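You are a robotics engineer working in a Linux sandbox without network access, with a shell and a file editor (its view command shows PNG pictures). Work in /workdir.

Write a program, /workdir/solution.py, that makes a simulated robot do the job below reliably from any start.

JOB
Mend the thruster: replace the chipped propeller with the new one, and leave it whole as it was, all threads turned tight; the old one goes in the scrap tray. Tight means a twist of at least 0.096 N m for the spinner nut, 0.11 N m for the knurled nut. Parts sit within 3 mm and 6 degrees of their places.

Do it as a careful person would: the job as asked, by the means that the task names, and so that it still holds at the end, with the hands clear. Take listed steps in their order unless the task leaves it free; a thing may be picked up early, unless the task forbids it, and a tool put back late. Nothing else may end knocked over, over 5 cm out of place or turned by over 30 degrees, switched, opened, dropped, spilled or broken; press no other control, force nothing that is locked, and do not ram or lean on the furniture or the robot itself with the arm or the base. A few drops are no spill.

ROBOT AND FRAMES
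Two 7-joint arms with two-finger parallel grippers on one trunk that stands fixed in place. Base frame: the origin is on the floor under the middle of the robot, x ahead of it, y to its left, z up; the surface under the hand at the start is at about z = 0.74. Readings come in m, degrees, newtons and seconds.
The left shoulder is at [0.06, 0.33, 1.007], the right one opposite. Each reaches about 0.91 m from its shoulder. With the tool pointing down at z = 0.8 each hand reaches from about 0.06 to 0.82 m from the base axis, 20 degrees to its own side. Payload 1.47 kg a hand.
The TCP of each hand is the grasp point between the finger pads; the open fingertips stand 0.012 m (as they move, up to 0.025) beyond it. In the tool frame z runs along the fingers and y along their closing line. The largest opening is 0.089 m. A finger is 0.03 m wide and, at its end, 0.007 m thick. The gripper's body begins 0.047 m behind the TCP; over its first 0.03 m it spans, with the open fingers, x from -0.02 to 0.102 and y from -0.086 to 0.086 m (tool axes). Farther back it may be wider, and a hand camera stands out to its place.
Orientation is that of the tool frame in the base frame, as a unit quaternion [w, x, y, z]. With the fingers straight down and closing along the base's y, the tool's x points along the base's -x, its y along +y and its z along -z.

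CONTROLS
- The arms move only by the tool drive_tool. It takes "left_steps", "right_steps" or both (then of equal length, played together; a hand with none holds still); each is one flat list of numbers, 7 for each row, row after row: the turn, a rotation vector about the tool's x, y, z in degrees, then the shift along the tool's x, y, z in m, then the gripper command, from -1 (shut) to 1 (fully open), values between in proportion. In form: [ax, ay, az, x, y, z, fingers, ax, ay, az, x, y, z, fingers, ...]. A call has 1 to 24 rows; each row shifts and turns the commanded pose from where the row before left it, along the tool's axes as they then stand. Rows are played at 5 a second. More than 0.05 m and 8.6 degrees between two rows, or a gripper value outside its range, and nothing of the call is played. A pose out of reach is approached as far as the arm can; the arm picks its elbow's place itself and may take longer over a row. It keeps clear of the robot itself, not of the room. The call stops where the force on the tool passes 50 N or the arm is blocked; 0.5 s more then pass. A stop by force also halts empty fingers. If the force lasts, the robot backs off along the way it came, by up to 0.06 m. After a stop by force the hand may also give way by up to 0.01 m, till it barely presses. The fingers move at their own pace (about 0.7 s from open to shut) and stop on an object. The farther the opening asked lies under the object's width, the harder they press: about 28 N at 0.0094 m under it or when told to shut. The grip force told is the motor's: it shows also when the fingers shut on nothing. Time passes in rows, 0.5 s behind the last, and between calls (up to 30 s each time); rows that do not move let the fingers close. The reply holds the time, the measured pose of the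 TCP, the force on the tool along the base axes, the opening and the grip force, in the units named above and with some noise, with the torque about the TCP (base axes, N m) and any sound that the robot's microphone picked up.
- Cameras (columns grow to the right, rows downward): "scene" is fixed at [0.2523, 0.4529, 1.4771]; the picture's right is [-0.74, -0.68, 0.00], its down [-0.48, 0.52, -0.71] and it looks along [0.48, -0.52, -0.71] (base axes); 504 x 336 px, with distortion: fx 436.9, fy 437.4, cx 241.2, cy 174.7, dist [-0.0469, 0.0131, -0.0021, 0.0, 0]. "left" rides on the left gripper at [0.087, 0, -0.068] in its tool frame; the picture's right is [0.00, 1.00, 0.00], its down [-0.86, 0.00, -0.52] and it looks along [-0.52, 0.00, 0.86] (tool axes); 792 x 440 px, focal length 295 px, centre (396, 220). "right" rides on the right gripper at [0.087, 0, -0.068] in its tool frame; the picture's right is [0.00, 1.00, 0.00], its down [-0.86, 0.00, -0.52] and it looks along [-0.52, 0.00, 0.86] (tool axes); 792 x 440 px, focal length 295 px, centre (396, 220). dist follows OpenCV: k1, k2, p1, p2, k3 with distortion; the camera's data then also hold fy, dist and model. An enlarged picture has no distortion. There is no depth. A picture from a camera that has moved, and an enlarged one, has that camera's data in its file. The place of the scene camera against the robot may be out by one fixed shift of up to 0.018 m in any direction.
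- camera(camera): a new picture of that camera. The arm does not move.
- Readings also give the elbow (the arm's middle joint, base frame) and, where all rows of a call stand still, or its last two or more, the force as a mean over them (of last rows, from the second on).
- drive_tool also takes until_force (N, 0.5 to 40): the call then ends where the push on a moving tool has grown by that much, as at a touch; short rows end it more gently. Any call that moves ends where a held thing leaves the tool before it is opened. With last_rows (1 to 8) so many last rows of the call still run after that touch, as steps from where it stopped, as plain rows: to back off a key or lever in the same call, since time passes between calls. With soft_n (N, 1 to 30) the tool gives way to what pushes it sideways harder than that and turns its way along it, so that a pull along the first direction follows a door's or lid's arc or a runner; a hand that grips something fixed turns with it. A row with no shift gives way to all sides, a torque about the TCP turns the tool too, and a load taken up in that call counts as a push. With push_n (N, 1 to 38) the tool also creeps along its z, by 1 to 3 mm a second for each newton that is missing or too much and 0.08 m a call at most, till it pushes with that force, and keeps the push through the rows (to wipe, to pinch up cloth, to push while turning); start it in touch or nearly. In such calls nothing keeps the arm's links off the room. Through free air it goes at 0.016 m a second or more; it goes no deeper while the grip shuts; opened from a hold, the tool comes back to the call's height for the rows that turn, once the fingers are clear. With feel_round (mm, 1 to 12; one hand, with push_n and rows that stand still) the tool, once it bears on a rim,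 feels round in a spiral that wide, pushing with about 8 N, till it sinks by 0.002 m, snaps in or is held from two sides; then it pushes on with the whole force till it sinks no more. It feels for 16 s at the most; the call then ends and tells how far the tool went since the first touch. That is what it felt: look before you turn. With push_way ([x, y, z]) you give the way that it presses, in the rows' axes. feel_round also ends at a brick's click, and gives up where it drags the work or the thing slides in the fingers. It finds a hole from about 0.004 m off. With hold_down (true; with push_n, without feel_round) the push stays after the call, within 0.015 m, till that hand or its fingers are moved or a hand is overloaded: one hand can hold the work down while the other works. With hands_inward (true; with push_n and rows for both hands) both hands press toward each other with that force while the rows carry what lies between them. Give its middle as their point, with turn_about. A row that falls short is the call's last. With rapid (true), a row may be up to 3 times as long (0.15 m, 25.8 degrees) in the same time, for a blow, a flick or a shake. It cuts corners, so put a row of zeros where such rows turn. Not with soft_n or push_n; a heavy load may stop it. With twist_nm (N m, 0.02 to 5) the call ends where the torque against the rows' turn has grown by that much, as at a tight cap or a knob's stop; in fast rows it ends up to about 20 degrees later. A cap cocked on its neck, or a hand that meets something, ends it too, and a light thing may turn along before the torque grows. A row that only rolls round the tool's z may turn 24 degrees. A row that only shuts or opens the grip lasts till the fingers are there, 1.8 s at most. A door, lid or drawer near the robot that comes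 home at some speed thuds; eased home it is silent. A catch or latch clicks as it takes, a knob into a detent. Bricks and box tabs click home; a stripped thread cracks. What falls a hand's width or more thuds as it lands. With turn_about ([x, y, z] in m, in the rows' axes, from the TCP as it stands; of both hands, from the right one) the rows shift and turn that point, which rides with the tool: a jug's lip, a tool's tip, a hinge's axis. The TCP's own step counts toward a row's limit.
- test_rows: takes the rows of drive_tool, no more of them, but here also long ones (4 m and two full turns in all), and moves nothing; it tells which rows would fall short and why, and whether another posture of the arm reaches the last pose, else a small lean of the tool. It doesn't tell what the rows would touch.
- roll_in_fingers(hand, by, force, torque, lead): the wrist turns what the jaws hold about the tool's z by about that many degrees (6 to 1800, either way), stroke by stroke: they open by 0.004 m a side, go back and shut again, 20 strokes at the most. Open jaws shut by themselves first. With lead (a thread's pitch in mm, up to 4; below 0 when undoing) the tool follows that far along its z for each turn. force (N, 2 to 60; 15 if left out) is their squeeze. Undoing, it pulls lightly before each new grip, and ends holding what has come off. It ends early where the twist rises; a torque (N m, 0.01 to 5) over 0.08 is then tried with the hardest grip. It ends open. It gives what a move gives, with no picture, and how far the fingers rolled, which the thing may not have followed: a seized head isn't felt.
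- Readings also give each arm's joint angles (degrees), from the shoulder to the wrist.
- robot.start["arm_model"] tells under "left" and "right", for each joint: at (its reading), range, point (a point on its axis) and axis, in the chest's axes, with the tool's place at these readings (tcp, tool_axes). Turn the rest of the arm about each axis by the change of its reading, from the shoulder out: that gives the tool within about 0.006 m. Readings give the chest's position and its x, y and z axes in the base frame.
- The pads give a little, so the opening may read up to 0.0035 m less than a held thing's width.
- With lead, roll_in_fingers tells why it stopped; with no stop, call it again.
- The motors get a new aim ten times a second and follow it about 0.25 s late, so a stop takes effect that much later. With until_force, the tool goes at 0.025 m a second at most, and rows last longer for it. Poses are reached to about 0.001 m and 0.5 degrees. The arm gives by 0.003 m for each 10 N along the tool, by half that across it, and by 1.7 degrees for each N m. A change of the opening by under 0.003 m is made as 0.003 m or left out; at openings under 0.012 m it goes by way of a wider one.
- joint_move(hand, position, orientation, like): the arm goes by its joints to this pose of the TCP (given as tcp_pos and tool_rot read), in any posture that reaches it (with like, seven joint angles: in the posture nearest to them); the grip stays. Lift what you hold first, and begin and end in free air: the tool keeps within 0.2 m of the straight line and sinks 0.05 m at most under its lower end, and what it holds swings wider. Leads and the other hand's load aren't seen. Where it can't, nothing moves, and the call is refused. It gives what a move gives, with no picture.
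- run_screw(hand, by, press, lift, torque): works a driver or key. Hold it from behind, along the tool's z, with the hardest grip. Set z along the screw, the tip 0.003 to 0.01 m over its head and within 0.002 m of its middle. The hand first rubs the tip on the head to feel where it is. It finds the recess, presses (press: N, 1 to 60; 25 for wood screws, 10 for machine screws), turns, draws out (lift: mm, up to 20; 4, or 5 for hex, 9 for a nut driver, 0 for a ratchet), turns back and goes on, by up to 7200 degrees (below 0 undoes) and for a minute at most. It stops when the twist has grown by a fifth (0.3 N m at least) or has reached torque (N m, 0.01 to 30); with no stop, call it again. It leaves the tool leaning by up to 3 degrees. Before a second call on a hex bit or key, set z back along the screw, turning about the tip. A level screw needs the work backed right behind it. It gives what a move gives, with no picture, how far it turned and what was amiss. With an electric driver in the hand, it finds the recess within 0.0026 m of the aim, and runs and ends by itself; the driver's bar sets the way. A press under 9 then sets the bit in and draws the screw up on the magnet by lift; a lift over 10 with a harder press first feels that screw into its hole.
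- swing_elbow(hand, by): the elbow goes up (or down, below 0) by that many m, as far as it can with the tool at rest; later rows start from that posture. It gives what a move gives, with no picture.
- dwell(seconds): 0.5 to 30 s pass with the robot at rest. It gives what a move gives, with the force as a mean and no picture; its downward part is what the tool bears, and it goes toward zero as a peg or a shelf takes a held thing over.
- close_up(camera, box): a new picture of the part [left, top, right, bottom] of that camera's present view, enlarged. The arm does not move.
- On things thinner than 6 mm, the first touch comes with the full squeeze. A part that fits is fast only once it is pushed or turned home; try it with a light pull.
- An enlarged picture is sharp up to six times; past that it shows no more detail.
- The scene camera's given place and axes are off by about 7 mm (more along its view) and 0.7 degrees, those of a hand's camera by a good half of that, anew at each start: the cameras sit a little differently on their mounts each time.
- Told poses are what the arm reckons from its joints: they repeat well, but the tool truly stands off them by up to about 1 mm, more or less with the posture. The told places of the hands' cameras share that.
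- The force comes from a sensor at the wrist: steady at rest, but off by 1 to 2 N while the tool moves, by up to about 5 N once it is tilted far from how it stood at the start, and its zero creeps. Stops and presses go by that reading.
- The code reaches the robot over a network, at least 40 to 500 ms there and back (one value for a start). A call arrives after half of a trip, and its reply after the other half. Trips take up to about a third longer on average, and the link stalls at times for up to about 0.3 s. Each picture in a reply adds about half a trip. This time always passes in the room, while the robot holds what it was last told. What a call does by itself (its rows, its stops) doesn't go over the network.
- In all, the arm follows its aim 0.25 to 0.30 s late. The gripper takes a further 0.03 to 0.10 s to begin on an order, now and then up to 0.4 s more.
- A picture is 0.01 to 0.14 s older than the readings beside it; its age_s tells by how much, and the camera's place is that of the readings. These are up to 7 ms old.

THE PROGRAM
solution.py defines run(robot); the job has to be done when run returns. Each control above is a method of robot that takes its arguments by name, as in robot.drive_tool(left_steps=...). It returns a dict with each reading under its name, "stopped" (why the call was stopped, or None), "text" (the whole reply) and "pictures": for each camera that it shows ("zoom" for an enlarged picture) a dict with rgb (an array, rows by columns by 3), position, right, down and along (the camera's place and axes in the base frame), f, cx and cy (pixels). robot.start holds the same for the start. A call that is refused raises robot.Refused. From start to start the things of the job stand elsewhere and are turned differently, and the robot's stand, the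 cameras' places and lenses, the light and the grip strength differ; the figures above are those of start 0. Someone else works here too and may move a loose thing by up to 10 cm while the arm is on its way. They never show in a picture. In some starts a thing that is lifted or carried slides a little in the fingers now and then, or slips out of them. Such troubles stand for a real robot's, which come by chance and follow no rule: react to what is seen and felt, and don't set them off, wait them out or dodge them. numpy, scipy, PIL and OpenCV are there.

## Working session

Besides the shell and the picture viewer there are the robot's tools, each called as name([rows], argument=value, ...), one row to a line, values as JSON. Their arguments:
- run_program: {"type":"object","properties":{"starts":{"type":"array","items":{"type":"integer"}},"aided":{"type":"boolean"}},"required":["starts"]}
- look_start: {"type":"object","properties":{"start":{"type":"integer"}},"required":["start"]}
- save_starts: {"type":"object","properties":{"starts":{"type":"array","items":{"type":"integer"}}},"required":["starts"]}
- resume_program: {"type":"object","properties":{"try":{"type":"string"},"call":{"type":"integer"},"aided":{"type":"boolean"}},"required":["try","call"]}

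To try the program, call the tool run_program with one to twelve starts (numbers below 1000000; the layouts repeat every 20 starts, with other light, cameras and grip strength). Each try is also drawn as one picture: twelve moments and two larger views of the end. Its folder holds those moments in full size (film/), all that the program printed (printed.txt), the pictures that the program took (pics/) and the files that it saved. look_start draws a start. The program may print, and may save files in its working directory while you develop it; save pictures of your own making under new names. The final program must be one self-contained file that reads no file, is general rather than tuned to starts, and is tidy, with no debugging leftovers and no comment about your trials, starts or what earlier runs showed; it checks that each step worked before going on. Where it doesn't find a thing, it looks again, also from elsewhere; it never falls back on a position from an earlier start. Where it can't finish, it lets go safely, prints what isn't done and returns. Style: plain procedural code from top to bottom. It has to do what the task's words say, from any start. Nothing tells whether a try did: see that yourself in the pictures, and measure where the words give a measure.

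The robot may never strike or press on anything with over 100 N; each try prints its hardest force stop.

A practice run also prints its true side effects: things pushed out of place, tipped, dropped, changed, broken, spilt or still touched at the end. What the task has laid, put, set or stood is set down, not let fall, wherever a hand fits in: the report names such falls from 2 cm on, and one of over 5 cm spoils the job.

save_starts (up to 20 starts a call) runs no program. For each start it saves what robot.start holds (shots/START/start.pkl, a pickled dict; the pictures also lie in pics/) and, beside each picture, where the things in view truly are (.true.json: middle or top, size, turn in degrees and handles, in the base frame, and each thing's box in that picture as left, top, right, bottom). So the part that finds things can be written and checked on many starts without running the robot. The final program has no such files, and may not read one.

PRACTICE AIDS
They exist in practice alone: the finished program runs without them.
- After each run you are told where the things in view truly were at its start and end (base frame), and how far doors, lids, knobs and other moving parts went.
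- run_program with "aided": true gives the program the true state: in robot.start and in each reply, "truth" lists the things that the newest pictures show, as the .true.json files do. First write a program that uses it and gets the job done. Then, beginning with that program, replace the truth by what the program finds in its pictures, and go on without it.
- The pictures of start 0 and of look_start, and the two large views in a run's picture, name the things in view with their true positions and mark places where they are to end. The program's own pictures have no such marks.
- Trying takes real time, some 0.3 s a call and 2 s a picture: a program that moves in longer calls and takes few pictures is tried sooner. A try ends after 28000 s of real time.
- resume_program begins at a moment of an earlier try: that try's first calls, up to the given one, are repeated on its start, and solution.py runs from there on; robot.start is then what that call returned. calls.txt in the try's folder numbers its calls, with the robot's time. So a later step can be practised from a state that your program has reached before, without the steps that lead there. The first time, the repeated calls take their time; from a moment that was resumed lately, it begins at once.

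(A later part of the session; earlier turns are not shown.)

```bash
cd /workdir && cat src/h_handling.py
```

```text
# ---------------------------------------------------------------- picking up and setting down

def is_upright(part):
    return tilt_of(part.pose[1]) < 20


def with_offsets(grips):
    """The grips, and for tight places the same with the fingers to one side or higher up."""
    return [new_grip(grip.place + turn("z", grip.yaw) @ [aside, 0, up], grip.yaw, grip.lean, grip.width,
                     grip.cost + 5 * abs(aside) + 10 * up, grip.rough, grip.then)
            for grip in grips for aside in (0, -0.007, 0.007) for up in (0, 0.005)]


def upright_grips(part, hand):
    """The ways to take a standing part from above; the nozzle's ears must stay clear of the fingers."""
    middle, axes = part.pose
    yaws, costs = wrist_yaws(hand, middle), 0 * wrist_yaws(hand, middle)
    if part.shape.period == 180:
        offsets = np.array([-40, -20, 0, 20, 40] * 2)
        yaws = nearest_turn(yaw_of(axes) + np.repeat([-90, 90], 5) + offsets, middle_yaw(hand, middle))
        costs = 0.002 * np.abs(offsets)
    axis = axes[:, 2] if tilt_of(axes) > 5 else np.array([0, 0, 1.0])
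    place = middle + axis * (part.grip - part.shape.height / 2)
    return [new_grip(place, yaw, np.degrees(np.arctan2(axis @ turn("z", yaw)[:, 0], axis[2])), part.width, cost)
            for yaw, cost in zip(yaws, costs)]


def low_grips(part, hand, yaws, lean, cost, **kind):
    """Grips round the whole of a part, with the fingertips just off the ground."""
    middle, axes = part.pose
    points, grips = body_points(part, axes), []
    for yaw in yaws:
        ahead, across, up = (points @ turn("z", yaw)).T
        between = across[np.abs(ahead) < FINGER_HALF + 0.008]
        width = np.ptp(between)
        corner = tool_axes(yaw, lean) @ [-FINGER_HALF * min(lean / 45, 1), 0, tip_length(width)]
        place = middle - corner + turn("z", yaw)[:, 1] * (between.min() + width / 2)
        place[2] = middle[2] + up.min() + 0.0015 + corner_depth(width, lean)
        if opening_for(width) < FULL_OPENING:
            grips.append(new_grip(place, nearest_turn(yaw, middle_yaw(hand, middle)), lean, width, cost, **kind))
    return grips


def rough_grips(part, hand, cost):
    """Ways to get a part out of a tight place, from any side."""
    yaws = wrist_yaws(hand, part.pose[0])
    return [grip for lean in (0, -15, -27, 20, 40)
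            for grip in low_grips(part, hand, yaws, lean, cost + 0.002 * abs(lean), rough=True)]


def grips_beside_ears(part, hand, yaws, lean, cost, **kind):
    """Grips round the foot of the fallen nozzle that leave its ears beside the fingers."""
    middle, axes = part.pose
    foot, grips = middle - 0.009 * axes[:, 2], []
    for yaw in yaws:
        tool = tool_axes(yaw, lean)
        x, y, z = ((middle + body_points(part, axes) - foot) @ tool).T
        if np.abs(y[(np.abs(x) < FINGER_HALF + 0.005) & (z < 0.014)]).max() < part.shape.radius + 0.004:
            place = foot + tool[:, 2] * (0.009 - tip_length(part.width))
            grips.append(new_grip(place, nearest_turn(yaw, middle_yaw(hand, middle)), lean, part.width, cost, **kind))
    return grips


def yaws_across(part, step):
    """The yaws at which the fingers close across a fallen part's axis, from the side of its top on."""
    period, axes = part.shape.period, part.pose[1]
    if tilt_of(axes) > 160:
        return yaw_of(axes) + 45 * (period == 90) + np.arange(0, 360, period or 15)
    return np.degrees(np.arctan2(axes[1, 2], axes[0, 2])) + np.arange(0, 360, step)


def turning_grips(part, hand):
    """Grips from which the hand can lean a fallen part up to 70 degrees nearer to upright."""
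    share = min(tilt_of(part.pose[1]) / 70, 1)
    grips = grips_beside_ears if part.shape.period == 180 else low_grips
    return [grip for lean, then, side, cost in ((40, -30, 0, 0), (-30, 40, 180, 0.03), (0, 50, 180, 0.1))
            for grip in grips(part, hand, yaws_across(part, 360) + side, lean * share, cost, then=then * share)]


def ways_to_take(part, hand, upright):
    """All grips for a part as it lies; if it is wanted upright, those that bring that about are best."""
    if is_upright(part):
        return upright_grips(part, hand) + rough_grips(part, hand, 0.25)
    cost = 0.3 * upright
    grips = low_grips(part, hand, yaws_across(part, 180), 0, cost) + rough_grips(part, hand, cost + 0.25)
    return grips + turning_grips(part, hand) if upright else grips


def note_held(part, hand, rough=False, then=None):
    place, axes = tool_pose(hand)
    S.held = SimpleNamespace(part=part, hand=hand, width=opening_of(hand), rough=rough, then=then,
                             middle=(part.pose[0] - place) @ axes * [1, 0, 1], axes=axes.T @ part.pose[1])


def grasp(part, hand, grips):
    """Close the fingers on a part that has been seen; tells whether they hold it."""
    grip = roomiest(hand, part, with_offsets(grips))
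    part.tried.append(grip)
    above = grip.place - tool_axes(grip.yaw, grip.lean)[:, 2] * 0.04
    go_over(hand, above, max(CLEAR, above[2] - S.table), grip.yaw, opening_for(grip.width))
    move(hand, lean=grip.lean)
    if not move(hand, above, grip.yaw, grip.lean, speed=0.025, until_force=4):
        settle(hand)
        move(hand, grip.place, grip.yaw, grip.lean, speed=0.02, until_force=4)
        if np.linalg.norm(tool_pose(hand)[0] - grip.place) < 0.004:
            set_fingers(hand, 0)
            if 0.7 * min(part.width, part.shape.height) < opening_of(hand) < grip.width + 0.004:
                note_held(part, hand, grip.rough, grip.then)
                return True
            set_fingers(hand, opening_for(grip.width))
        move(hand, above, grip.yaw, grip.lean, speed=0.025, until_force=15)
    rise(hand, CLEAR, speed=0.06)
    return False


def release():
    held, S.held = S.held, None
    held.part.pose, held.part.seen = pose_in_hand(held), True
    set_fingers(held.hand, opening_for(held.width))
    note_drift(held.hand)


def passing_heights(way):
    """How high the held part has to be at these places."""
    heights, grid = relief(S.held.part), map_grid()
    return np.clip([heights[apart(grid, xy) < S.held.width / 2 + 0.055].max() + 0.015 for xy in way], LOW, OVER)


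def lift():
    """Raise the held part clear of what is near; a part that is still fast is let go."""
    hand = S.held.hand
    start = S.aim[hand].place[2] - S.table
    end = start + passing_heights([pose_in_hand(S.held)[0]])[0] - height_of_held()
    if rise(hand, min(end, start + 0.04), speed=0.025, until_force=7):
        release()
        return False
    rise(hand, end - 0.002, speed=0.1)
    return True


def upright_lean(held):
    """The tool's lean at which the held part stands upright."""
    return np.degrees(np.arctan2(held.axes[0, 2], -held.axes[2, 2]))


def move_held(xy, height, yaw, lean, via=(), **how):
    """Bring the held part over a place, with its lowest point at that height."""
    held = S.held
    depth = depth_of(held.part.shape, tool_axes(yaw, lean) @ held.axes)
    return move(held.hand, at(xy, height + depth), yaw, lean, held.middle,
                [at(spot, level + depth) for spot, level in via], **how)


def carry(xy, yaw, lean):
    """Take the held part over a place, no higher than it has to go.
    The wrist rolls where the part is low, and stays within a quarter turn of its middle on the way."""
    held, hand = S.held, S.held.hand
    here = pose_in_hand(held)[0][:2]
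    way = np.linspace(here, xy[:2], 2 + int(apart(here, xy) / 0.01))
    levels = (passing_heights(way) - 2 * apart(way[:, None], way)).max(1)
    if abs(S.aim[hand].lean) > 2:
        move_held(here, levels[0], S.aim[hand].yaw, 0)
    wrists = S.aim[hand].yaw - middle_yaw(hand, here), yaw - middle_yaw(hand, xy)
    wrist = np.clip(wrists[int(levels[0] < levels[-1])], -90, 90)
    if abs(wrist - wrists[0]) > 30:
        move(hand, yaw=middle_yaw(hand, here) + wrist)
    via = list(zip(way, levels))
    if abs(wrist - wrists[1]) > 30:
        move_held(xy, levels[-1], middle_yaw(hand, xy) + wrist, 0, via, speed=0.1)
        move(hand, yaw=yaw)
    else:
        move_held(xy, levels[-1], yaw, 0, via, speed=0.1)
    move_held(xy, levels[-1], yaw, lean)


def height_of_held():
    middle, axes = pose_in_hand(S.held)
    return middle[2] - S.table - depth_of(S.held.part.shape, axes)


def height_of_fingers():
    hand = S.held.hand
    return tool_pose(hand)[0][2] - S.table - corner_depth(S.held.width, S.aim[hand].lean)


def set_down(spots, floor=0.0, play=0.007):
    """Put the held part down on the best of some level places; tells whether it got down to there, within the play.
    A part that stood is put upright; one that lies is laid crosswise to the arm, ready for turning up."""
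    held, hand, upright = S.held, S.held.hand, is_upright(S.held.part)
    lean = np.clip(upright_lean(held), *LEAN_RANGE) if upright else held.then or 0
    crosswise, grips = not upright and held.then is None, []
    for xy, cost in spots:
        for yaw in wrist_yaws(hand, xy):
            axes = tool_axes(yaw, lean)
            place = at(xy, floor + depth_of(held.part.shape, axes @ held.axes)) - axes @ held.middle
            place[2] = max(place[2], S.table + floor + 0.001 + corner_depth(held.width, lean))
            grips.append(new_grip(place, yaw, lean, held.width, cost + 1e-4 * abs(yaw - S.aim[hand].yaw)
                                  + 1e-3 * crosswise * abs(abs(yaw - middle_yaw(hand, xy)) - 90)))
    grip = roomiest(hand, held.part, grips)
    xy, yaw = grip.place + tool_axes(grip.yaw, lean) @ held.middle, grip.yaw
    carry(xy, yaw, lean)
    if height_of_held() > LOW + 0.01:
        move_held(xy, LOW, yaw, lean, speed=0.1)
    touched = move_held(xy, floor + 0.015, yaw, lean, speed=0.025, until_force=4)
    if not touched:
        if upright and look_in_hand():
            lean = np.clip(upright_lean(held), *LEAN_RANGE)
        lowest = min(-0.008, height_of_held() - height_of_fingers() - 0.003)
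        touched = move_held(xy, floor + lowest, yaw, lean, speed=0.01, until_force=3)
    if not touched or min(height_of_held(), height_of_fingers() + 0.003) > floor + play:
        S.free &= apart(map_grid(), xy) > 0.02
        move_held(xy, max(LOW, height_of_held() + 0.02), yaw, lean, speed=0.06)
        return False
    release()
    back = S.aim[hand].place - S.aim[hand].axes[:, 2] * 0.045
    move(hand, at(back, CLEAR), lean=lean, via=[back], speed=0.08)
    return True


def park(goal):
    """Put the held part on a free place from which it can be taken to its goal.
    If it touches early at place after place, it hangs lower in the fingers than it seemed."""
    held = S.held
    for play in (0.007, 0.007, 0.05, 0.05):
        if set_down(free_spots({held.hand, hand_for(goal, goal)}, held.part.shape.reach, held.part), play=play):
            return
    raise Unfinished(f"the {held.part.name} could not be set down")


def seat_yaw(seat_axes, near):
    """The hand's yaw at which the held part is turned as it belongs."""
    held = S.held
    own_yaw = yaw_of(tool_axes(0, upright_lean(held)) @ held.axes)
    return nearest_turn(yaw_of(seat_axes) - own_yaw, near, held.part.shape.period) if held.part.shape.period else near


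def put_on():
    """Slide the held part over its stud or the shaft; tells whether it went on."""
    held, hand, part = S.held, S.held.hand, S.held.part
    seat, seat_axes = seat_of(part, hand)
    top = SHAFT_TOP if part.stud is None else STUD_TOP
    yaw = seat_yaw(seat_axes, middle_yaw(hand, seat))
    carry(seat, yaw, 0)
    for nudge in ((0, 0), (0, 0), (1, 0), (-1, 0), (0, 1), (0, -1), (1.5, 1.5), (-1.5, -1.5), (1.5, -1.5), (-1.5, 1.5)):
        look_in_hand()
        lean, yaw = upright_lean(held), seat_yaw(seat_axes, yaw)
        if abs(lean) > 12 or abs(held.middle[0]) > 0.012:
            return False
        xy = seat[:2] + turn("z", yaw)[:2, :2] @ nudge * 0.0011
        move_held(xy, top + 0.004, yaw, lean, [(xy, max(height_of_held(), top + 0.004))], speed=0.06)
        settle(hand)
        move_held(xy, top + 0.003, yaw, lean)
        move_held(xy, part.seat - 0.003, yaw, lean, speed=0.012, until_force=6)
        if height_of_held() < part.seat + (0.009 if part.pitch else 0.002):
            return True
        move(hand, S.aim[hand].place + [0, 0, top + 0.006 - height_of_held()], lean=lean, speed=0.03)
    return False
```

```bash
cd /workdir && cat src/i_threads.py src/j_job.py
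```

```text
# ---------------------------------------------------------------- threads

def height_on_thread(nut):
    return nut.seat + nut.pitch * np.clip(THREAD_TURNS - nut.turned / 360, 0, THREAD_TURNS)


def regrip(nut, hand, yaw):
    """Open, roll round the nut and close on it again; tells whether it is there."""
    place = at(seat_of(nut, hand)[0], height_on_thread(nut) + nut.grip)
    set_fingers(hand, opening_for(nut.width))
    move(hand, place, yaw)
    note_drift(hand)
    move(hand, place, yaw)
    set_fingers(hand, 0)
    return abs(opening_of(hand) - nut.width) < 0.004


def unscrew(nut, hand):
    """Turn a nut off its thread and keep hold of it; the last stroke ends with the wrist in its middle."""
    seat, axes = seat_of(nut, hand)
    middle = middle_yaw(hand, seat)
    go_over(hand, seat, CLEAR, middle - WRIST_RANGE, opening_for(nut.width))
    settle(hand)
    move(hand, at(seat, height_on_thread(nut) + nut.grip), speed=0.025, until_force=4)
    while nut.turned:
        if not regrip(nut, hand, middle - WRIST_RANGE):
            nut.turned = 0
            set_fingers(hand, opening_for(nut.width))
            return
        end = WRIST_RANGE if nut.turned > WRIST_RANGE else 0
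        nut.turned = max(nut.turned - 2 * WRIST_RANGE, 1) if end else 0
        move(hand, at(seat, height_on_thread(nut) + nut.grip), middle + end)
    nut.pose = at(seat, height_on_thread(nut) + nut.shape.height / 2), axes
    note_held(nut, hand)


def tighten(nut, hand):
    """Turn a seated nut on, a little at a time; returns the greatest twist felt."""
    regrip(nut, hand, middle_yaw(hand, S.aim[hand].place) + 90)
    twists = []
    for _ in range(28):
        move(hand, yaw=S.aim[hand].yaw - 3)
        twists = sorted([*twists, S.reading[hand + "_moment"][2]])
        if len(twists) > 1 and twists[-2] >= TIGHT:
            break
    return twists[-2]


def screw_down():
    """Screw the held nut, which rests on its thread, down; tells whether it got tight.
    A nut that binds long before its seat is cross-threaded and is not forced."""
    hand, nut = S.held.hand, S.held.part
    seat = seat_of(nut, hand)[0]
    middle, first_yaw = middle_yaw(hand, seat), S.aim[hand].yaw
    move_held(seat, height_of_held() - nut.pitch / 2, middle - WRIST_RANGE, S.aim[hand].lean, twist_nm=0.1)
    release()
    nut.turned, tight = first_yaw - S.aim[hand].yaw, False
    while nut.turned < (THREAD_TURNS + 3) * 360 and not tight and regrip(nut, hand, middle + WRIST_RANGE):
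        nut.turned += 2 * WRIST_RANGE
        binds = move(hand, at(seat, height_on_thread(nut) + nut.grip), middle - WRIST_RANGE, twist_nm=0.08)
        nut.turned -= S.aim[hand].yaw - (middle - WRIST_RANGE)
        if binds and nut.turned < (THREAD_TURNS - 2) * 360:
            break
        if binds or nut.turned > (THREAD_TURNS + 1) * 360:
            tight = tighten(nut, hand) > 0.75 * TIGHT
            nut.turned += 30 if tight else 90
    set_fingers(hand, opening_for(nut.width))
    rise(hand, CLEAR, speed=0.1)
    return tight


# ---------------------------------------------------------------- the job

def fetch(part, goal, upright=True):
    """Get a part into a hand that reaches the goal, and lift it; if asked, standing and in a true grip."""
    for _ in range(16):
        if not part.seen and not part.turned:
            find(part, goal)
        hand = hand_for(part.pose[0], goal)
        if part.turned:
            unscrew(part, hand)
        else:
            grasp(part, hand, ways_to_take(part, hand, upright))
        if S.held and not lift() and part.pitch:
            part.turned = 540
        if S.held and reaches(hand, goal) and (not upright or is_upright(part) and not S.held.rough):
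            return
        if S.held:
            park(goal)
        part.seen = False
    raise Unfinished(f"the {part.name} could not be picked up")


def take_off(part):
    """Take a part off the thruster and put it on the table."""
    goal = part.pose[0]
    for _ in range(8):
        try:
            if not part.seen:
                find(part, goal)
            if not inside_box(part.pose[0], S.centre, S.heading, PLATE, 0.02):
                return
            fetch(part, goal, upright=False)
            park(goal)
            return
        except Slipped:
            pass
    raise Unfinished(f"the {part.name} keeps slipping out")


def scrap(part):
    """Put a part down in the scrap tray, till it is seen to lie there."""
    for _ in range(8):
        try:
            find_tray(hand_for(S.centre, S.tray[0] if S.tray else S.centre))
            find(part, S.tray[0])
            if inside_box(part.pose[0], *S.tray, TRAY, -0.012):
                return
            fetch(part, S.tray[0], upright=False)
            if not set_down([(S.tray[0], 0)], TRAY_FLOOR):
                park(S.tray[0])
        except Slipped:
            pass
    raise Unfinished(f"the {part.name} is not in the tray")


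def is_seated(part):
    """Look whether a part sits in its place, level and turned as it belongs."""
    hand = hand_for(seat_of(part, "right")[0], S.centre)
    seat, seat_axes = seat_of(part, hand)
    if not inspect(part, hand, seat[:2], part.seat):
        return False
    middle, axes = part.pose
    askew = nearest_turn(yaw_of(axes) - yaw_of(seat_axes), 0, part.shape.period or 1)
    return np.linalg.norm(middle - seat) < 0.0025 and tilt_of(axes) < 6 and abs(askew) < 4


def fit(part):
    """Put a part in its place on the thruster; a nut is turned tight."""
    goal = seat_of(part, "right")[0]
    for _ in range(8):
        try:
            part.seen = False
            fetch(part, goal)
            hand = S.held.hand
            if not put_on():
                rise(hand, OVER + part.grip, speed=0.05)
                park(goal)
            elif part.pitch:
                tight = screw_down()
                if tight and (is_seated(part) or part.turned > 4.5 * 360):
                    return
            else:
                release()
                rise(hand, CLEAR, speed=0.06)
                if is_seated(part):
                    return
        except Slipped:
            pass
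    raise Unfinished(f"the {part.name} is not in its place")


def let_go():
    """Set down whatever is held and take both hands away."""
    try:
        if S.held:
            park(S.centre)
    except (Slipped, Unfinished):
        S.held = None
    for hand in SIDE:
        if S.fingers[hand] < -0.99:
            set_fingers(hand, opening_of(hand) + 0.012)
        stand_aside(hand)


def run(robot):
    S.robot, S.reading, S.table, S.held, S.tray = robot, robot.start, TABLE_GUESS, None, None
    S.aim, S.shaft, S.studs, S.yaw = {}, {}, {}, {}
    S.fingers = {hand: finger_command(opening_of(hand)) for hand in SIDE}
    S.mount = {hand: np.zeros(6) for hand in SIDE}
    for hand in SIDE:
        adopt_reading(hand)
    S.parts = list_parts()
    nut_a, nut_b, nozzle, spinner, old, new = S.parts
    steps = [(take_off, nut_a), (take_off, nut_b), (take_off, nozzle), (take_off, spinner), (scrap, old),
             (fit, new), (fit, spinner), (fit, nozzle), (fit, nut_a), (fit, nut_b), (scrap, old)]
    try:
        find_thruster()
        for part in (nut_a, nut_b, nozzle, spinner, old):
            part.pose, part.seen = seat_of(part, hand_for(S.centre, S.centre)), True
        find(new, S.centre)
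        while steps:
            step, part = steps[0]
            step(part)
            steps.pop(0)
        print("The thruster is mended.")
    except (Unfinished, robot.Refused) as reason:
        undone = [f"{step.__name__.replace('_', ' ')} the {part.name}" for step, part in steps[:-1] or steps]
        print(f"Stopped: {reason}. Not done: {', '.join(undone)}.")
    let_go()
```

```bash
cd /workdir && cat src/c_camera.py src/d_thruster.py src/e_parts.py
```

```text
# ---------------------------------------------------------------- pictures

def camera_pose(tool, mount):
    """Place and axes (right, down, along) of a hand's camera; mount is its error."""
    place, axes = tool
    return (place + axes @ (CAMERA_PLACE + mount[:3]),
            axes @ CAMERA_AXES @ Rotation.from_rotvec(mount[3:]).as_matrix())


def project(view, points):
    q = (np.asarray(points) - view.eye) @ view.axes
    return view.centre + view.f * q[..., :2] / np.maximum(q[..., 2:], 1e-3)


def take_picture(hand, point=None, radius=0.03):
    """The hand camera's whole view, or a close-up of a ball round a point."""
    settle(hand)
    tool = tool_pose(hand)
    eye, axes = camera_pose(tool, S.mount[hand])
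    if point is None:
        picture = S.robot.camera(camera=hand)["pictures"][hand]
    else:
        q = (point - eye) @ axes
        half = np.clip(FOCAL * radius / q[2], 40, 220) * np.array([1.8, 1.0])
        middle = np.clip(PICTURE / 2 + FOCAL * q[:2] / q[2], half, PICTURE - half)
        box = [int(round(v)) for v in (*(middle - half), *(middle + half))]
        picture = S.robot.close_up(camera=hand, box=box)["pictures"]["zoom"]
    return SimpleNamespace(rgb=np.asarray(picture["rgb"], np.float32), f=picture["f"],
                           centre=np.array([picture["cx"], picture["cy"]]), eye=eye, axes=axes,
                           tool=tool, opening=opening_of(hand))


def look_round(hand, xy, height, target_height=None, radius=None):
    """Three pictures from over a place, with the camera on three sides of it."""
    spot = within_reach(hand, xy)
    middle = middle_yaw(hand, spot)
    first = 1 if S.aim[hand].yaw > middle else -1
    views = []
    for wrist in (115 * first, 0, -115 * first):
        go_over(hand, spot, height, middle + wrist, FULL_OPENING)
        views.append(take_picture(hand, radius and at(xy, target_height), radius))
    return views


def behind_fingers(view, points, margin=0.001):
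    """Which points the hand's own fingers hide from its camera."""
    place, axes = view.tool
    eye = (view.eye - place) @ axes
    ray = (points - place) @ axes - eye
    ray[np.abs(ray) < 1e-9] = 1e-9
    gap, tip = view.opening / 2 - margin, tip_length(view.opening) + margin
    hidden = np.zeros(ray.shape[:-1], bool)
    for side in (-1, 1):
        for outer, end in ((0.011, tip), (0.018, tip - 0.010), (0.06, tip - 0.036)):
            a = (np.array([-0.0155 - margin, side * gap, -0.06]) - eye) / ray
            b = (np.array([0.0155 + margin, side * (gap + outer + margin), end]) - eye) / ray
            enter, leave = np.minimum(a, b).max(-1), np.maximum(a, b).min(-1)
            hidden |= (enter < leave) & (enter < 1) & (leave > 0)
    return hidden


def in_sight(view, points, margin=0.001):
    pixels = project(view, points)
    inside = ((pixels > 2) & (pixels < np.array(view.rgb.shape[1::-1]) - 3)).all(-1)
    return inside & ~behind_fingers(view, points, margin)


def level_grid(xy, half, step, height):
    """A square of points on a level plane; rows run along x, columns along y."""
    run = np.arange(-round(half / step), round(half / step) + 1) * step
    x, y = np.meshgrid(xy[0] + run, xy[1] + run, indexing="ij")
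    return np.dstack([x, y, np.full_like(x, S.table + height)])


def pixels_per_metre(view, point):
    return view.f / ((point - view.eye) @ view.axes[:, 2])


def sample(view, grid):
    """The picture's colours at a grid of points."""
    pixels = project(view, grid).astype(np.float32)
    return cv2.remap(view.rgb, pixels[..., 0], pixels[..., 1], cv2.INTER_LINEAR,
                     borderMode=cv2.BORDER_REPLICATE)


def ring_mean(image, inner, outer):
    """The mean over a ring round each pixel; the radii are in pixels."""
    size = int(outer) + 1
    distance = np.hypot(*np.mgrid[-size:size + 1, -size:size + 1])
    kernel = ((distance >= inner) & (distance <= outer)).astype(np.float32)
    return cv2.filter2D(np.asarray(image, np.float32), -1, kernel / kernel.sum())


def peaks(score, apart, count, least):
    """Indices of the highest local maxima."""
    score, found = score.copy(), []
    while len(found) < count and score.max() > least:
        i, j = np.unravel_index(score.argmax(), score.shape)
        found.append((i, j))
        cv2.circle(score, (int(j), int(i)), int(apart), float(least), -1)
    return found


def colour_masks(rgb):
    """Where the colours of the things of the job are."""
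    r, g, b = np.moveaxis(np.asarray(rgb, np.float32) + 4, -1, 0)
    usual = np.median(rgb[::4, ::4].max(-1))
    yellow = (g > 0.58 * r) & (g < 1.05 * r) & (b < 0.7 * g)
    patches, count = ndimage.label(yellow)
    shine = (np.bincount(patches[r > 0.75 * usual], minlength=count + 1) / np.bincount(patches.ravel()).clip(1))[patches]
    plain = np.minimum(np.minimum(r, g), b) > 0.62 * np.maximum(np.maximum(r, g), b)
    return dict(orange=(g < 0.72 * r) & (g > 0.42 * r) & (b < 0.6 * g) & (r > 60),
                red=(g < 0.72 * r) & (b < 0.78 * r) & (b > 0.72 * g) & (r > 45),
                brass=yellow & (shine > 0.05), olive=yellow & (shine < 0.25),
                plain=plain, dark=plain & (g < 0.95 * usual))


# ---------------------------------------------------------------- the thruster

def thruster_candidates(view):
    """Places and yaws where an orange ring has a dark nut on either side."""
    step = 0.002
    rim = level_grid(view.tool[0][:2] + [0.08, 0], 0.36, step, NOZZLE_TOP)
    tops = rim + [0, 0, NUT_TOP - NOZZLE_TOP - 0.004]
    orange = colour_masks(sample(view, rim))["orange"] & in_sight(view, rim)
    ring = ring_mean(orange, 0.0245 / step, 0.028 / step) - ring_mean(orange, 0.045 / step, 0.055 / step)
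    rgb = sample(view, tops)
    dark = colour_masks(rgb)["plain"] & (rgb.mean(-1) < 0.62 * np.median(view.rgb)) & in_sight(view, tops)
    nut = ring_mean(dark, 0, 0.009 / step)
    found = []
    for i, j in peaks(ring, 0.03 / step, 8, 0.3):
        yaws = np.arange(-90, 90, 3)
        di, dj = np.array([-np.sin(np.radians(yaws)), np.cos(np.radians(yaws))]) * STUD_SPACING / step
        both = np.minimum(ndimage.map_coordinates(nut, [i + di, j + dj], order=1),
                          ndimage.map_coordinates(nut, [i - di, j - dj], order=1))
        yaw = np.degrees(np.angle((both ** 4 * np.exp(2j * np.radians(yaws))).sum())) / 2
        if both.max() > 0.4:
            found.append((ring[i, j] * both.max(), rim[i, j, :2], yaw))
    return [(xy, yaw) for _, xy, yaw in sorted(found, key=lambda item: -item[0])]


def nut_hole(view, guess, within):
    """The pixel at the middle of the hole in a knurled nut's top, or None."""
    step = 0.0002
    grid = level_grid(guess, within + 0.008, step, NUT_TOP)
    shade = cv2.GaussianBlur(np.log(sample(view, grid).mean(-1) + 8), (0, 0), 0.8)
    face = ring_mean(shade, 0.003 / step, 0.007 / step)
    spread = np.sqrt(np.maximum(ring_mean(shade ** 2, 0.003 / step, 0.007 / step) - face ** 2, 0))
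    score = face - ring_mean(shade, 0.001 / step, 0.002 / step) - 4 * spread
    score[np.linalg.norm(grid[..., :2] - guess[:2], axis=-1) > within] = 0
    score[ring_mean(in_sight(view, grid), 0, 0.005 / step) < 0.99] = 0
    found = peaks(score, 1, 1, 0.15)
    if not found:
        return None
    middle = np.array(found[0], float)
    angles, radii = np.linspace(0, 2 * np.pi, 48, endpoint=False), np.arange(6, 17, 0.25)
    ways = np.array([np.cos(angles), np.sin(angles)])
    for _ in range(2):
        spokes = ndimage.map_coordinates(shade, middle[:, None, None] + ways[..., None] * radii, order=1)
        weight = np.maximum(np.gradient(spokes, axis=1), 0) ** 3 + 1e-12
        edge = (weight * radii).sum(1) / weight.sum(1)
        middle += least_squares(lambda c: c[:2] @ ways + c[2] - edge, [0, 0, 11],
                                loss="cauchy", f_scale=0.4).x[:2]
    return project(view, grid[0, 0] + [*middle * step, 0])


def stud_places(xy, yaw):
    across = turn("z", yaw)[:2, 1] * STUD_SPACING
    return np.array([xy - across, xy + across])


def fit_mount(sightings, xy, yaw):
    """The camera's mount error and the thruster's place that explain the sightings."""
    def misses(x):
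        out = []
        for view, stud, pixel in sightings:
            view.eye, view.axes = camera_pose(view.tool, x[:6])
            hole = at(stud_places(x[6:8], np.degrees(x[8]))[stud], NUT_TOP)
            out.extend((project(view, hole) - pixel) / view.f * ((hole - view.eye) @ view.axes[:, 2]))
        return np.array([*np.array(out) / 0.0002, *x[:3] / 0.005, *x[3:6] / 0.006])

    x = np.array([0, 0, 0, 0, 0, 0, *xy, np.radians(yaw)])
    x = least_squares(misses, x, x_scale=0.001).x
    x = least_squares(misses, x, x_scale=0.001, loss="soft_l1", f_scale=2).x
    return x[:6], x[6:8], np.degrees(x[8]), np.percentile(np.abs(misses(x)[:-6]), 80) * 0.0002


def calibrate(hand, xy, yaw):
    """Look at the nuts from all round: that tells how the camera sits on the hand
    and where the thruster stands as this arm reckons it."""
    sightings, miss = [], 1.0
    S.mount[hand] = np.zeros(6)
    for wrist, across, height in ((-135, 0, 0.24), (-135, -1, 0.16), (-135, 1, 0.16), (-45, 0, 0.17),
                                  (40, 0.6, 0.16), (40, -0.6, 0.16), (130, 0, 0.17), (130, 0, 0.24)):
        spot = xy + turn("z", yaw)[:2, 1] * STUD_SPACING * across
        if not reaches(hand, spot):
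            spot = xy
        go_over(hand, spot, height, middle_yaw(hand, xy) + SIDE[hand] * wrist, FULL_OPENING)
        view = take_picture(hand, at(xy, NUT_TOP), 0.058)
        for stud, guess in enumerate(stud_places(xy, yaw)):
            pixel = nut_hole(view, guess, 0.025 if len(sightings) < 8 else 0.012)
            if pixel is not None:
                sightings.append((view, stud, pixel))
        if len(sightings) < 2:
            return False
        S.mount[hand], xy, yaw, miss = fit_mount(sightings, xy, yaw)
    if len(sightings) < 10 or miss > 0.0007:
        return False
    S.shaft[hand], S.studs[hand], S.yaw[hand] = xy, stud_places(xy, yaw), yaw
    return True


# ---------------------------------------------------------------- the parts and their edges

def part_shape(profile, rings, lines=(), bore=0.0, period=None):
    """A turned part, from measures in mm. profile: (radius, height) up its side; rings: the
    round edges (radius, height, offset); lines: the straight ones, repeated every period."""
    points, tangents = [], []
    for radius, height, offset in rings:
        angle = np.linspace(0, 2 * np.pi, int(np.clip(4 * radius, 16, 64)), endpoint=False)
        cos, sin = np.cos(angle), np.sin(angle)
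        points.extend(np.c_[radius * cos, offset + radius * sin, height + 0 * angle])
        tangents.extend(np.c_[-sin, cos, 0 * angle])
    for line in lines:
        for angle in range(0, 360, period):
            corners = np.array(line) @ turn("z", angle).T
            for a, b in zip(corners, corners[1:]):
                length = np.linalg.norm(b - a)
                count = int(np.ceil(length / 2.5))
                points.extend(a + (b - a) * (k + 0.5) / count for k in range(count))
                tangents.extend([(b - a) / length] * count)
    profile = np.array(profile) / 1000
    return SimpleNamespace(profile=profile, points=np.array(points) / 1000, tangents=np.array(tangents),
                           bore=bore / 1000, period=period, radius=profile[:, 0].max(),
                           height=profile[-1, 1], reach=np.linalg.norm(np.array(points)[:, :2], axis=1).max() / 1000)


def list_parts():
    """width: between the pads; grip: the TCP over the underside; seat: the underside on the thruster;
    rests: the ways it can lie (tilt, turn about its own axis); turned: how far it is screwed on."""
    def part(name, shape, colour, rests, width, grip, seat, stud=None, pitch=None):
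        return SimpleNamespace(name=name, shape=shape, colour=colour, rests=rests, width=width, grip=grip,
                               seat=seat, stud=stud, pitch=pitch, turned=2290 if pitch else 0,
                               pose=None, seen=False, tried=[])

    knurled = part_shape([(9, 0), (9, 4.9), (10.9, 5), (10.9, 18.4), (10.4, 19)],
                         [(9, 0, 0), (10.9, 5.2, 0), (10.9, 18.4, 0), (10.4, 19, 0), (2.3, 19, 0)])
    spinner = part_shape([(10, 0), (10, 13.3), (7.1, 19.3), (2.6, 23.5), (0, 24)], [(10, 0, 0), (10, 13.3, 0)])
    ear = [(-7.9, 28, 37), (-7.9, 53.8, 37), (7.9, 53.8, 37), (7.9, 28, 37)]
    rims = [(28.8, 0.2, 0), (25.9, 0, 0), (28.8, 36.6, 0), (25.9, 37, 0), (2.8, 37, 46), (2.8, 37, -46)]
    nozzle = part_shape([(28.8, 0), (28.8, 37)], rims, [ear], 25.5, 180)
    blade = [(6.7, 3.3, 11.3), (17, 6.4, 13.4), (20.1, 4, 11.8), (21.3, 1.5, 10), (21.2, -2.2, 7.5),
             (19.3, -6.2, 4.8), (13.8, -7, 4.2), (6.7, -3.3, 6.7)]
    propeller = part_shape([(7.4, 0), (7.4, 25.4), (6.7, 26)], [(7.4, 0.3, 0), (7.4, 25.4, 0), (3.3, 25, 0)],
                           [blade], 4.5, 90)
    on_blades = [(0, 0), (180, 0), (122, 36), (134, 81), (68, 54), (34, 63)]
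    return [
        *(part("knurled nut", knurled, "dark", [(0, 0), (180, 0), (90, 0)], 0.022, 0.0285, NOZZLE_TOP, stud, 0.0008)
          for stud in (0, 1)),
        part("nozzle", nozzle, "orange", [(0, 0), (180, 0), (90, 0), (90, 24), (90, -24)], 0.058, 0.04, 0.05),
        part("spinner nut", spinner, "plain", [(0, 0), (90, 0)], 0.020, 0.0265, 0.082, pitch=0.001),
        part("chipped propeller", propeller, "olive", on_blades, 0.0148, 0.04, 0.056),
        part("new propeller", propeller, "brass", on_blades, 0.0148, 0.04, 0.056)]


def depth_of(shape, axes):
    """How far a part that is turned like this reaches below its middle."""
    return max(-((shape.points - [0, 0, shape.height / 2]) @ axes[2]).min(), shape.height / 2 * abs(axes[2, 2]))


def body_points(part, axes):
    """Points on a part that is turned like this, from its middle."""
    half = part.shape.height / 2
    return (np.array([*part.shape.points, [0, 0, 2 * half]]) - [0, 0, half]) @ axes.T


def outline(shape, pose, view):
    """Points on the edges that the camera sees of a part, and the edges' normals in the picture."""
    middle, axes = pose
    centre = np.array([0, 0, shape.height / 2])
    eye = (view.eye - middle) @ axes + centre
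    height = np.arange(0.00075, shape.height, 0.0015)
    radius, above = (np.interp(z, *shape.profile.T[::-1]) for z in (height, height + 1e-5))
    slope = (above - radius) / 1e-5
    cos = (radius + slope * (eye[2] - height)) / np.hypot(*eye[:2])
    points, tangents, rim = [shape.points], [shape.tangents], np.abs(cos) < 0.98
    for side in (-1, 1):
        angle = np.arctan2(eye[1], eye[0]) + side * np.arccos(cos[rim])
        out = np.c_[np.cos(angle), np.sin(angle)]
        points.append(np.c_[out * radius[rim, None], height[rim]])
        tangents.append(np.c_[out * slope[rim, None], np.ones(rim.sum())])
    points, tangents = np.concatenate(points), np.concatenate(tangents)
    ray = (eye - points) / np.linalg.norm(eye - points, axis=1, keepdims=True)
    path = points + ray * np.arange(0.0005, 0.07, 0.001)[:, None, None]
    off_axis = np.hypot(path[..., 0], path[..., 1])
    solid = np.interp(path[..., 2], *shape.profile.T[::-1], left=0, right=0) - 0.0002
    hidden = ((off_axis < solid) & (off_axis > shape.bore + 0.0002)).any(0)
    points, tangents = (points[~hidden] - centre) @ axes.T + middle, tangents[~hidden] @ axes.T
    along = project(view, points + 1e-4 * tangents) - project(view, points)
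    normals = along[:, 1] - 1j * along[:, 0]
    seen = in_sight(view, points)
    return points[seen], (normals / np.maximum(np.abs(normals), 1e-12))[seen]


def gradients(view, blur):
    """The picture's relative contrast across and down, as one complex number for each colour."""
    shade = cv2.GaussianBlur(np.log(view.rgb + 10), (0, 0), blur)
    return (cv2.Sobel(shade, -1, 1, 0) + 1j * cv2.Sobel(shade, -1, 0, 1)) * (blur / 8)


def edge_misses(view, slopes, points, normals, within):
    """How far from each point, along its normal, the picture has an edge, and how clear that is."""
    scale = pixels_per_metre(view, points.mean(0))
    run = np.linspace(-within, within, 41)
    spots = (project(view, points) @ [1, 1j])[:, None] + normals[:, None] * run * scale
    x, y = spots.real.astype(np.float32), spots.imag.astype(np.float32)
    real, imaginary = (cv2.remap(part, x, y, cv2.INTER_CUBIC) for part in slopes)
    turned = (real + 1j * imaginary) * normals.conj()[:, None, None]
    across, along = (turned.real ** 2).sum(-1), (turned.imag ** 2).sum(-1)
    clear = np.maximum(across - 3 * along, 0) / (across + 0.015 ** 2)
    clear[:, 1:-1] *= (across[:, 1:-1] > across[:, :-2]) & (across[:, 1:-1] >= across[:, 2:])
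    clear[:, [0, -1]] = 0
    best = (clear * across ** 0.15 * np.exp(-(run / within) ** 2)).argmax(1)
    return run[best], clear[np.arange(len(best)), best]


def fit_pose(shape, pose, views, frame, play):
    """Move a part's pose till its edges lie on those in the pictures. play: how far it may
    shift (m) along the frame's axes and turn (degrees) about them.
    Returns the pose and the share of its edges that is there."""
    slopes = []
    for view in views:
        slope = gradients(view, max(1.0, 0.00018 * pixels_per_metre(view, pose[0])))
        slopes.append((slope.real.copy(), slope.imag.copy()))
    play = np.array([*play[:3], *np.radians(play[3:])])
    (middle, axes), moved = pose, np.zeros(6)
    for within in (0.003, 0.003, 0.002, 0.002, 0.0013, 0.0013, 0.0009, 0.0009, 0.0006, 0.0006):
        rows, misses, clear = [], [], []
        for view, slope in zip(views, slopes):
            points, normals = outline(shape, (middle, axes), view)
            if len(points) < 15:
                return pose, 0.0
            miss, weight = edge_misses(view, slope, points, normals, within)
            q = (points - view.eye) @ view.axes
            push = np.c_[normals.real, normals.imag, -(normals.real * q[:, 0] + normals.imag * q[:, 1]) / q[:, 2]]
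            push = push @ view.axes.T
            rows.extend(np.c_[push @ frame, np.cross(points - middle, push) @ frame] * play)
            misses.extend(miss)
            clear.extend(weight)
        rows, misses, clear, step = np.array(rows), np.array(misses), np.array(clear), np.zeros(6)
        for _ in range(4):
            weight = clear / ((within / 3) ** 2 + (misses - rows @ step) ** 2) / 2
            step = np.linalg.solve(rows.T * weight @ rows + np.eye(6), rows.T * weight @ misses - moved)
        moved += step
        middle = middle + frame @ (step * play)[:3]
        axes = Rotation.from_rotvec(frame @ (step * play)[3:]).as_matrix() @ axes
    return (middle, axes), np.mean(clear * np.exp(-(misses / 0.0005) ** 2))


def edge_field(part, view, point, step):
    """For each pixel, how clearly an edge of the part's colour runs there (the length of a
    complex number) and which way (half its angle)."""
    scale = pixels_per_metre(view, point)
    slope = gradients(view, max(0.8, step / 4 * scale))
    spread, least = (0.005, 0.03) if part.shape.period == 90 else (0.001, 0.15)     # thin blades lose their colour
    coloured = ring_mean(colour_masks(view.rgb)[part.colour], 0, max(1.5, spread * scale)) > least
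    field = coloured * (slope ** 2).sum(-1) / ((np.abs(slope) ** 2).sum(-1) + 0.02 ** 2)
    field = cv2.GaussianBlur(np.dstack([field.real, field.imag]), (0, 0), step / 2 * scale)
    return np.pad(field[..., 0] + 1j * field[..., 1], ((0, 1), (0, 1)))


def values_at(field, x, y):
    """An edge field's values at some pixels; 0 outside the picture."""
    rows, columns = field.shape
    return field[np.clip(y + 0.5, -1, rows - 1).astype(int), np.clip(x + 0.5, -1, columns - 1).astype(int)]


def edge_match(shape, pose, view, field, shifts):
    """How well a part's edges suit a picture, for each shift of its pose."""
    points, normals = outline(shape, pose, view)
    if len(points) < 15:
        return np.zeros(len(shifts))
    some = np.linspace(0, len(points) - 1, 80).astype(int)
    q = ((points[some] - view.eye) @ view.axes).astype(np.float32) + (shifts @ view.axes).astype(np.float32)[:, None]
    x, y = (view.f * q[..., k] / q[..., 2] + view.centre[k] for k in (0, 1))
    return (values_at(field, x, y) @ normals[some].conj() ** 2).real / len(some)


def best_matches(shape, poses, shifts, views, fields):
    """For each pose, its best score and the pose at the shift that gives it."""
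    found = []
    for middle, axes in poses:
        score = sum(edge_match(shape, (middle, axes), view, field, shifts) for view, field in zip(views, fields))
        found.append((score.max() / len(views), (middle + shifts[score.argmax()], axes)))
    return sorted(found, key=lambda item: -item[0])


def shift_grid(xs, ys, zs):
    return np.stack(np.meshgrid(xs, ys, zs), -1).reshape(-1, 3)


def resting_poses(part, xy, floor, propped):
    """The ways a part can lie on a level floor, or also propped on something."""
    poses = []
    for tilt, own_turn in part.rests + [(tilt, 0) for tilt in (25, 55, 125, 155) if propped]:
        yaws = range(0, 360, 15) if tilt % 180 else range(0, part.shape.period or 1, 6)
        for yaw in yaws:
            axes = turn("z", yaw) @ turn("y", tilt) @ turn("z", own_turn)
            poses.append((at(xy, floor + depth_of(part.shape, axes)), axes))
    return poses


def other_turns(shape, pose):
    """A pose turned every way: finely about the part's own axis and end over end, else coarsely."""
    middle, axes = pose
    return [(middle, axes @ turn("z", yaw) @ turn("y", tilt) @ turn("z", own_turn - yaw))
            for tilt in range(0, 181, 15)
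            for yaw in np.linspace(0, 360, max(1, round(24 * np.sin(np.radians(tilt)))), endpoint=False)
            for own_turn in range(0, shape.period or 1, 30 if tilt % 180 else 4)]
```

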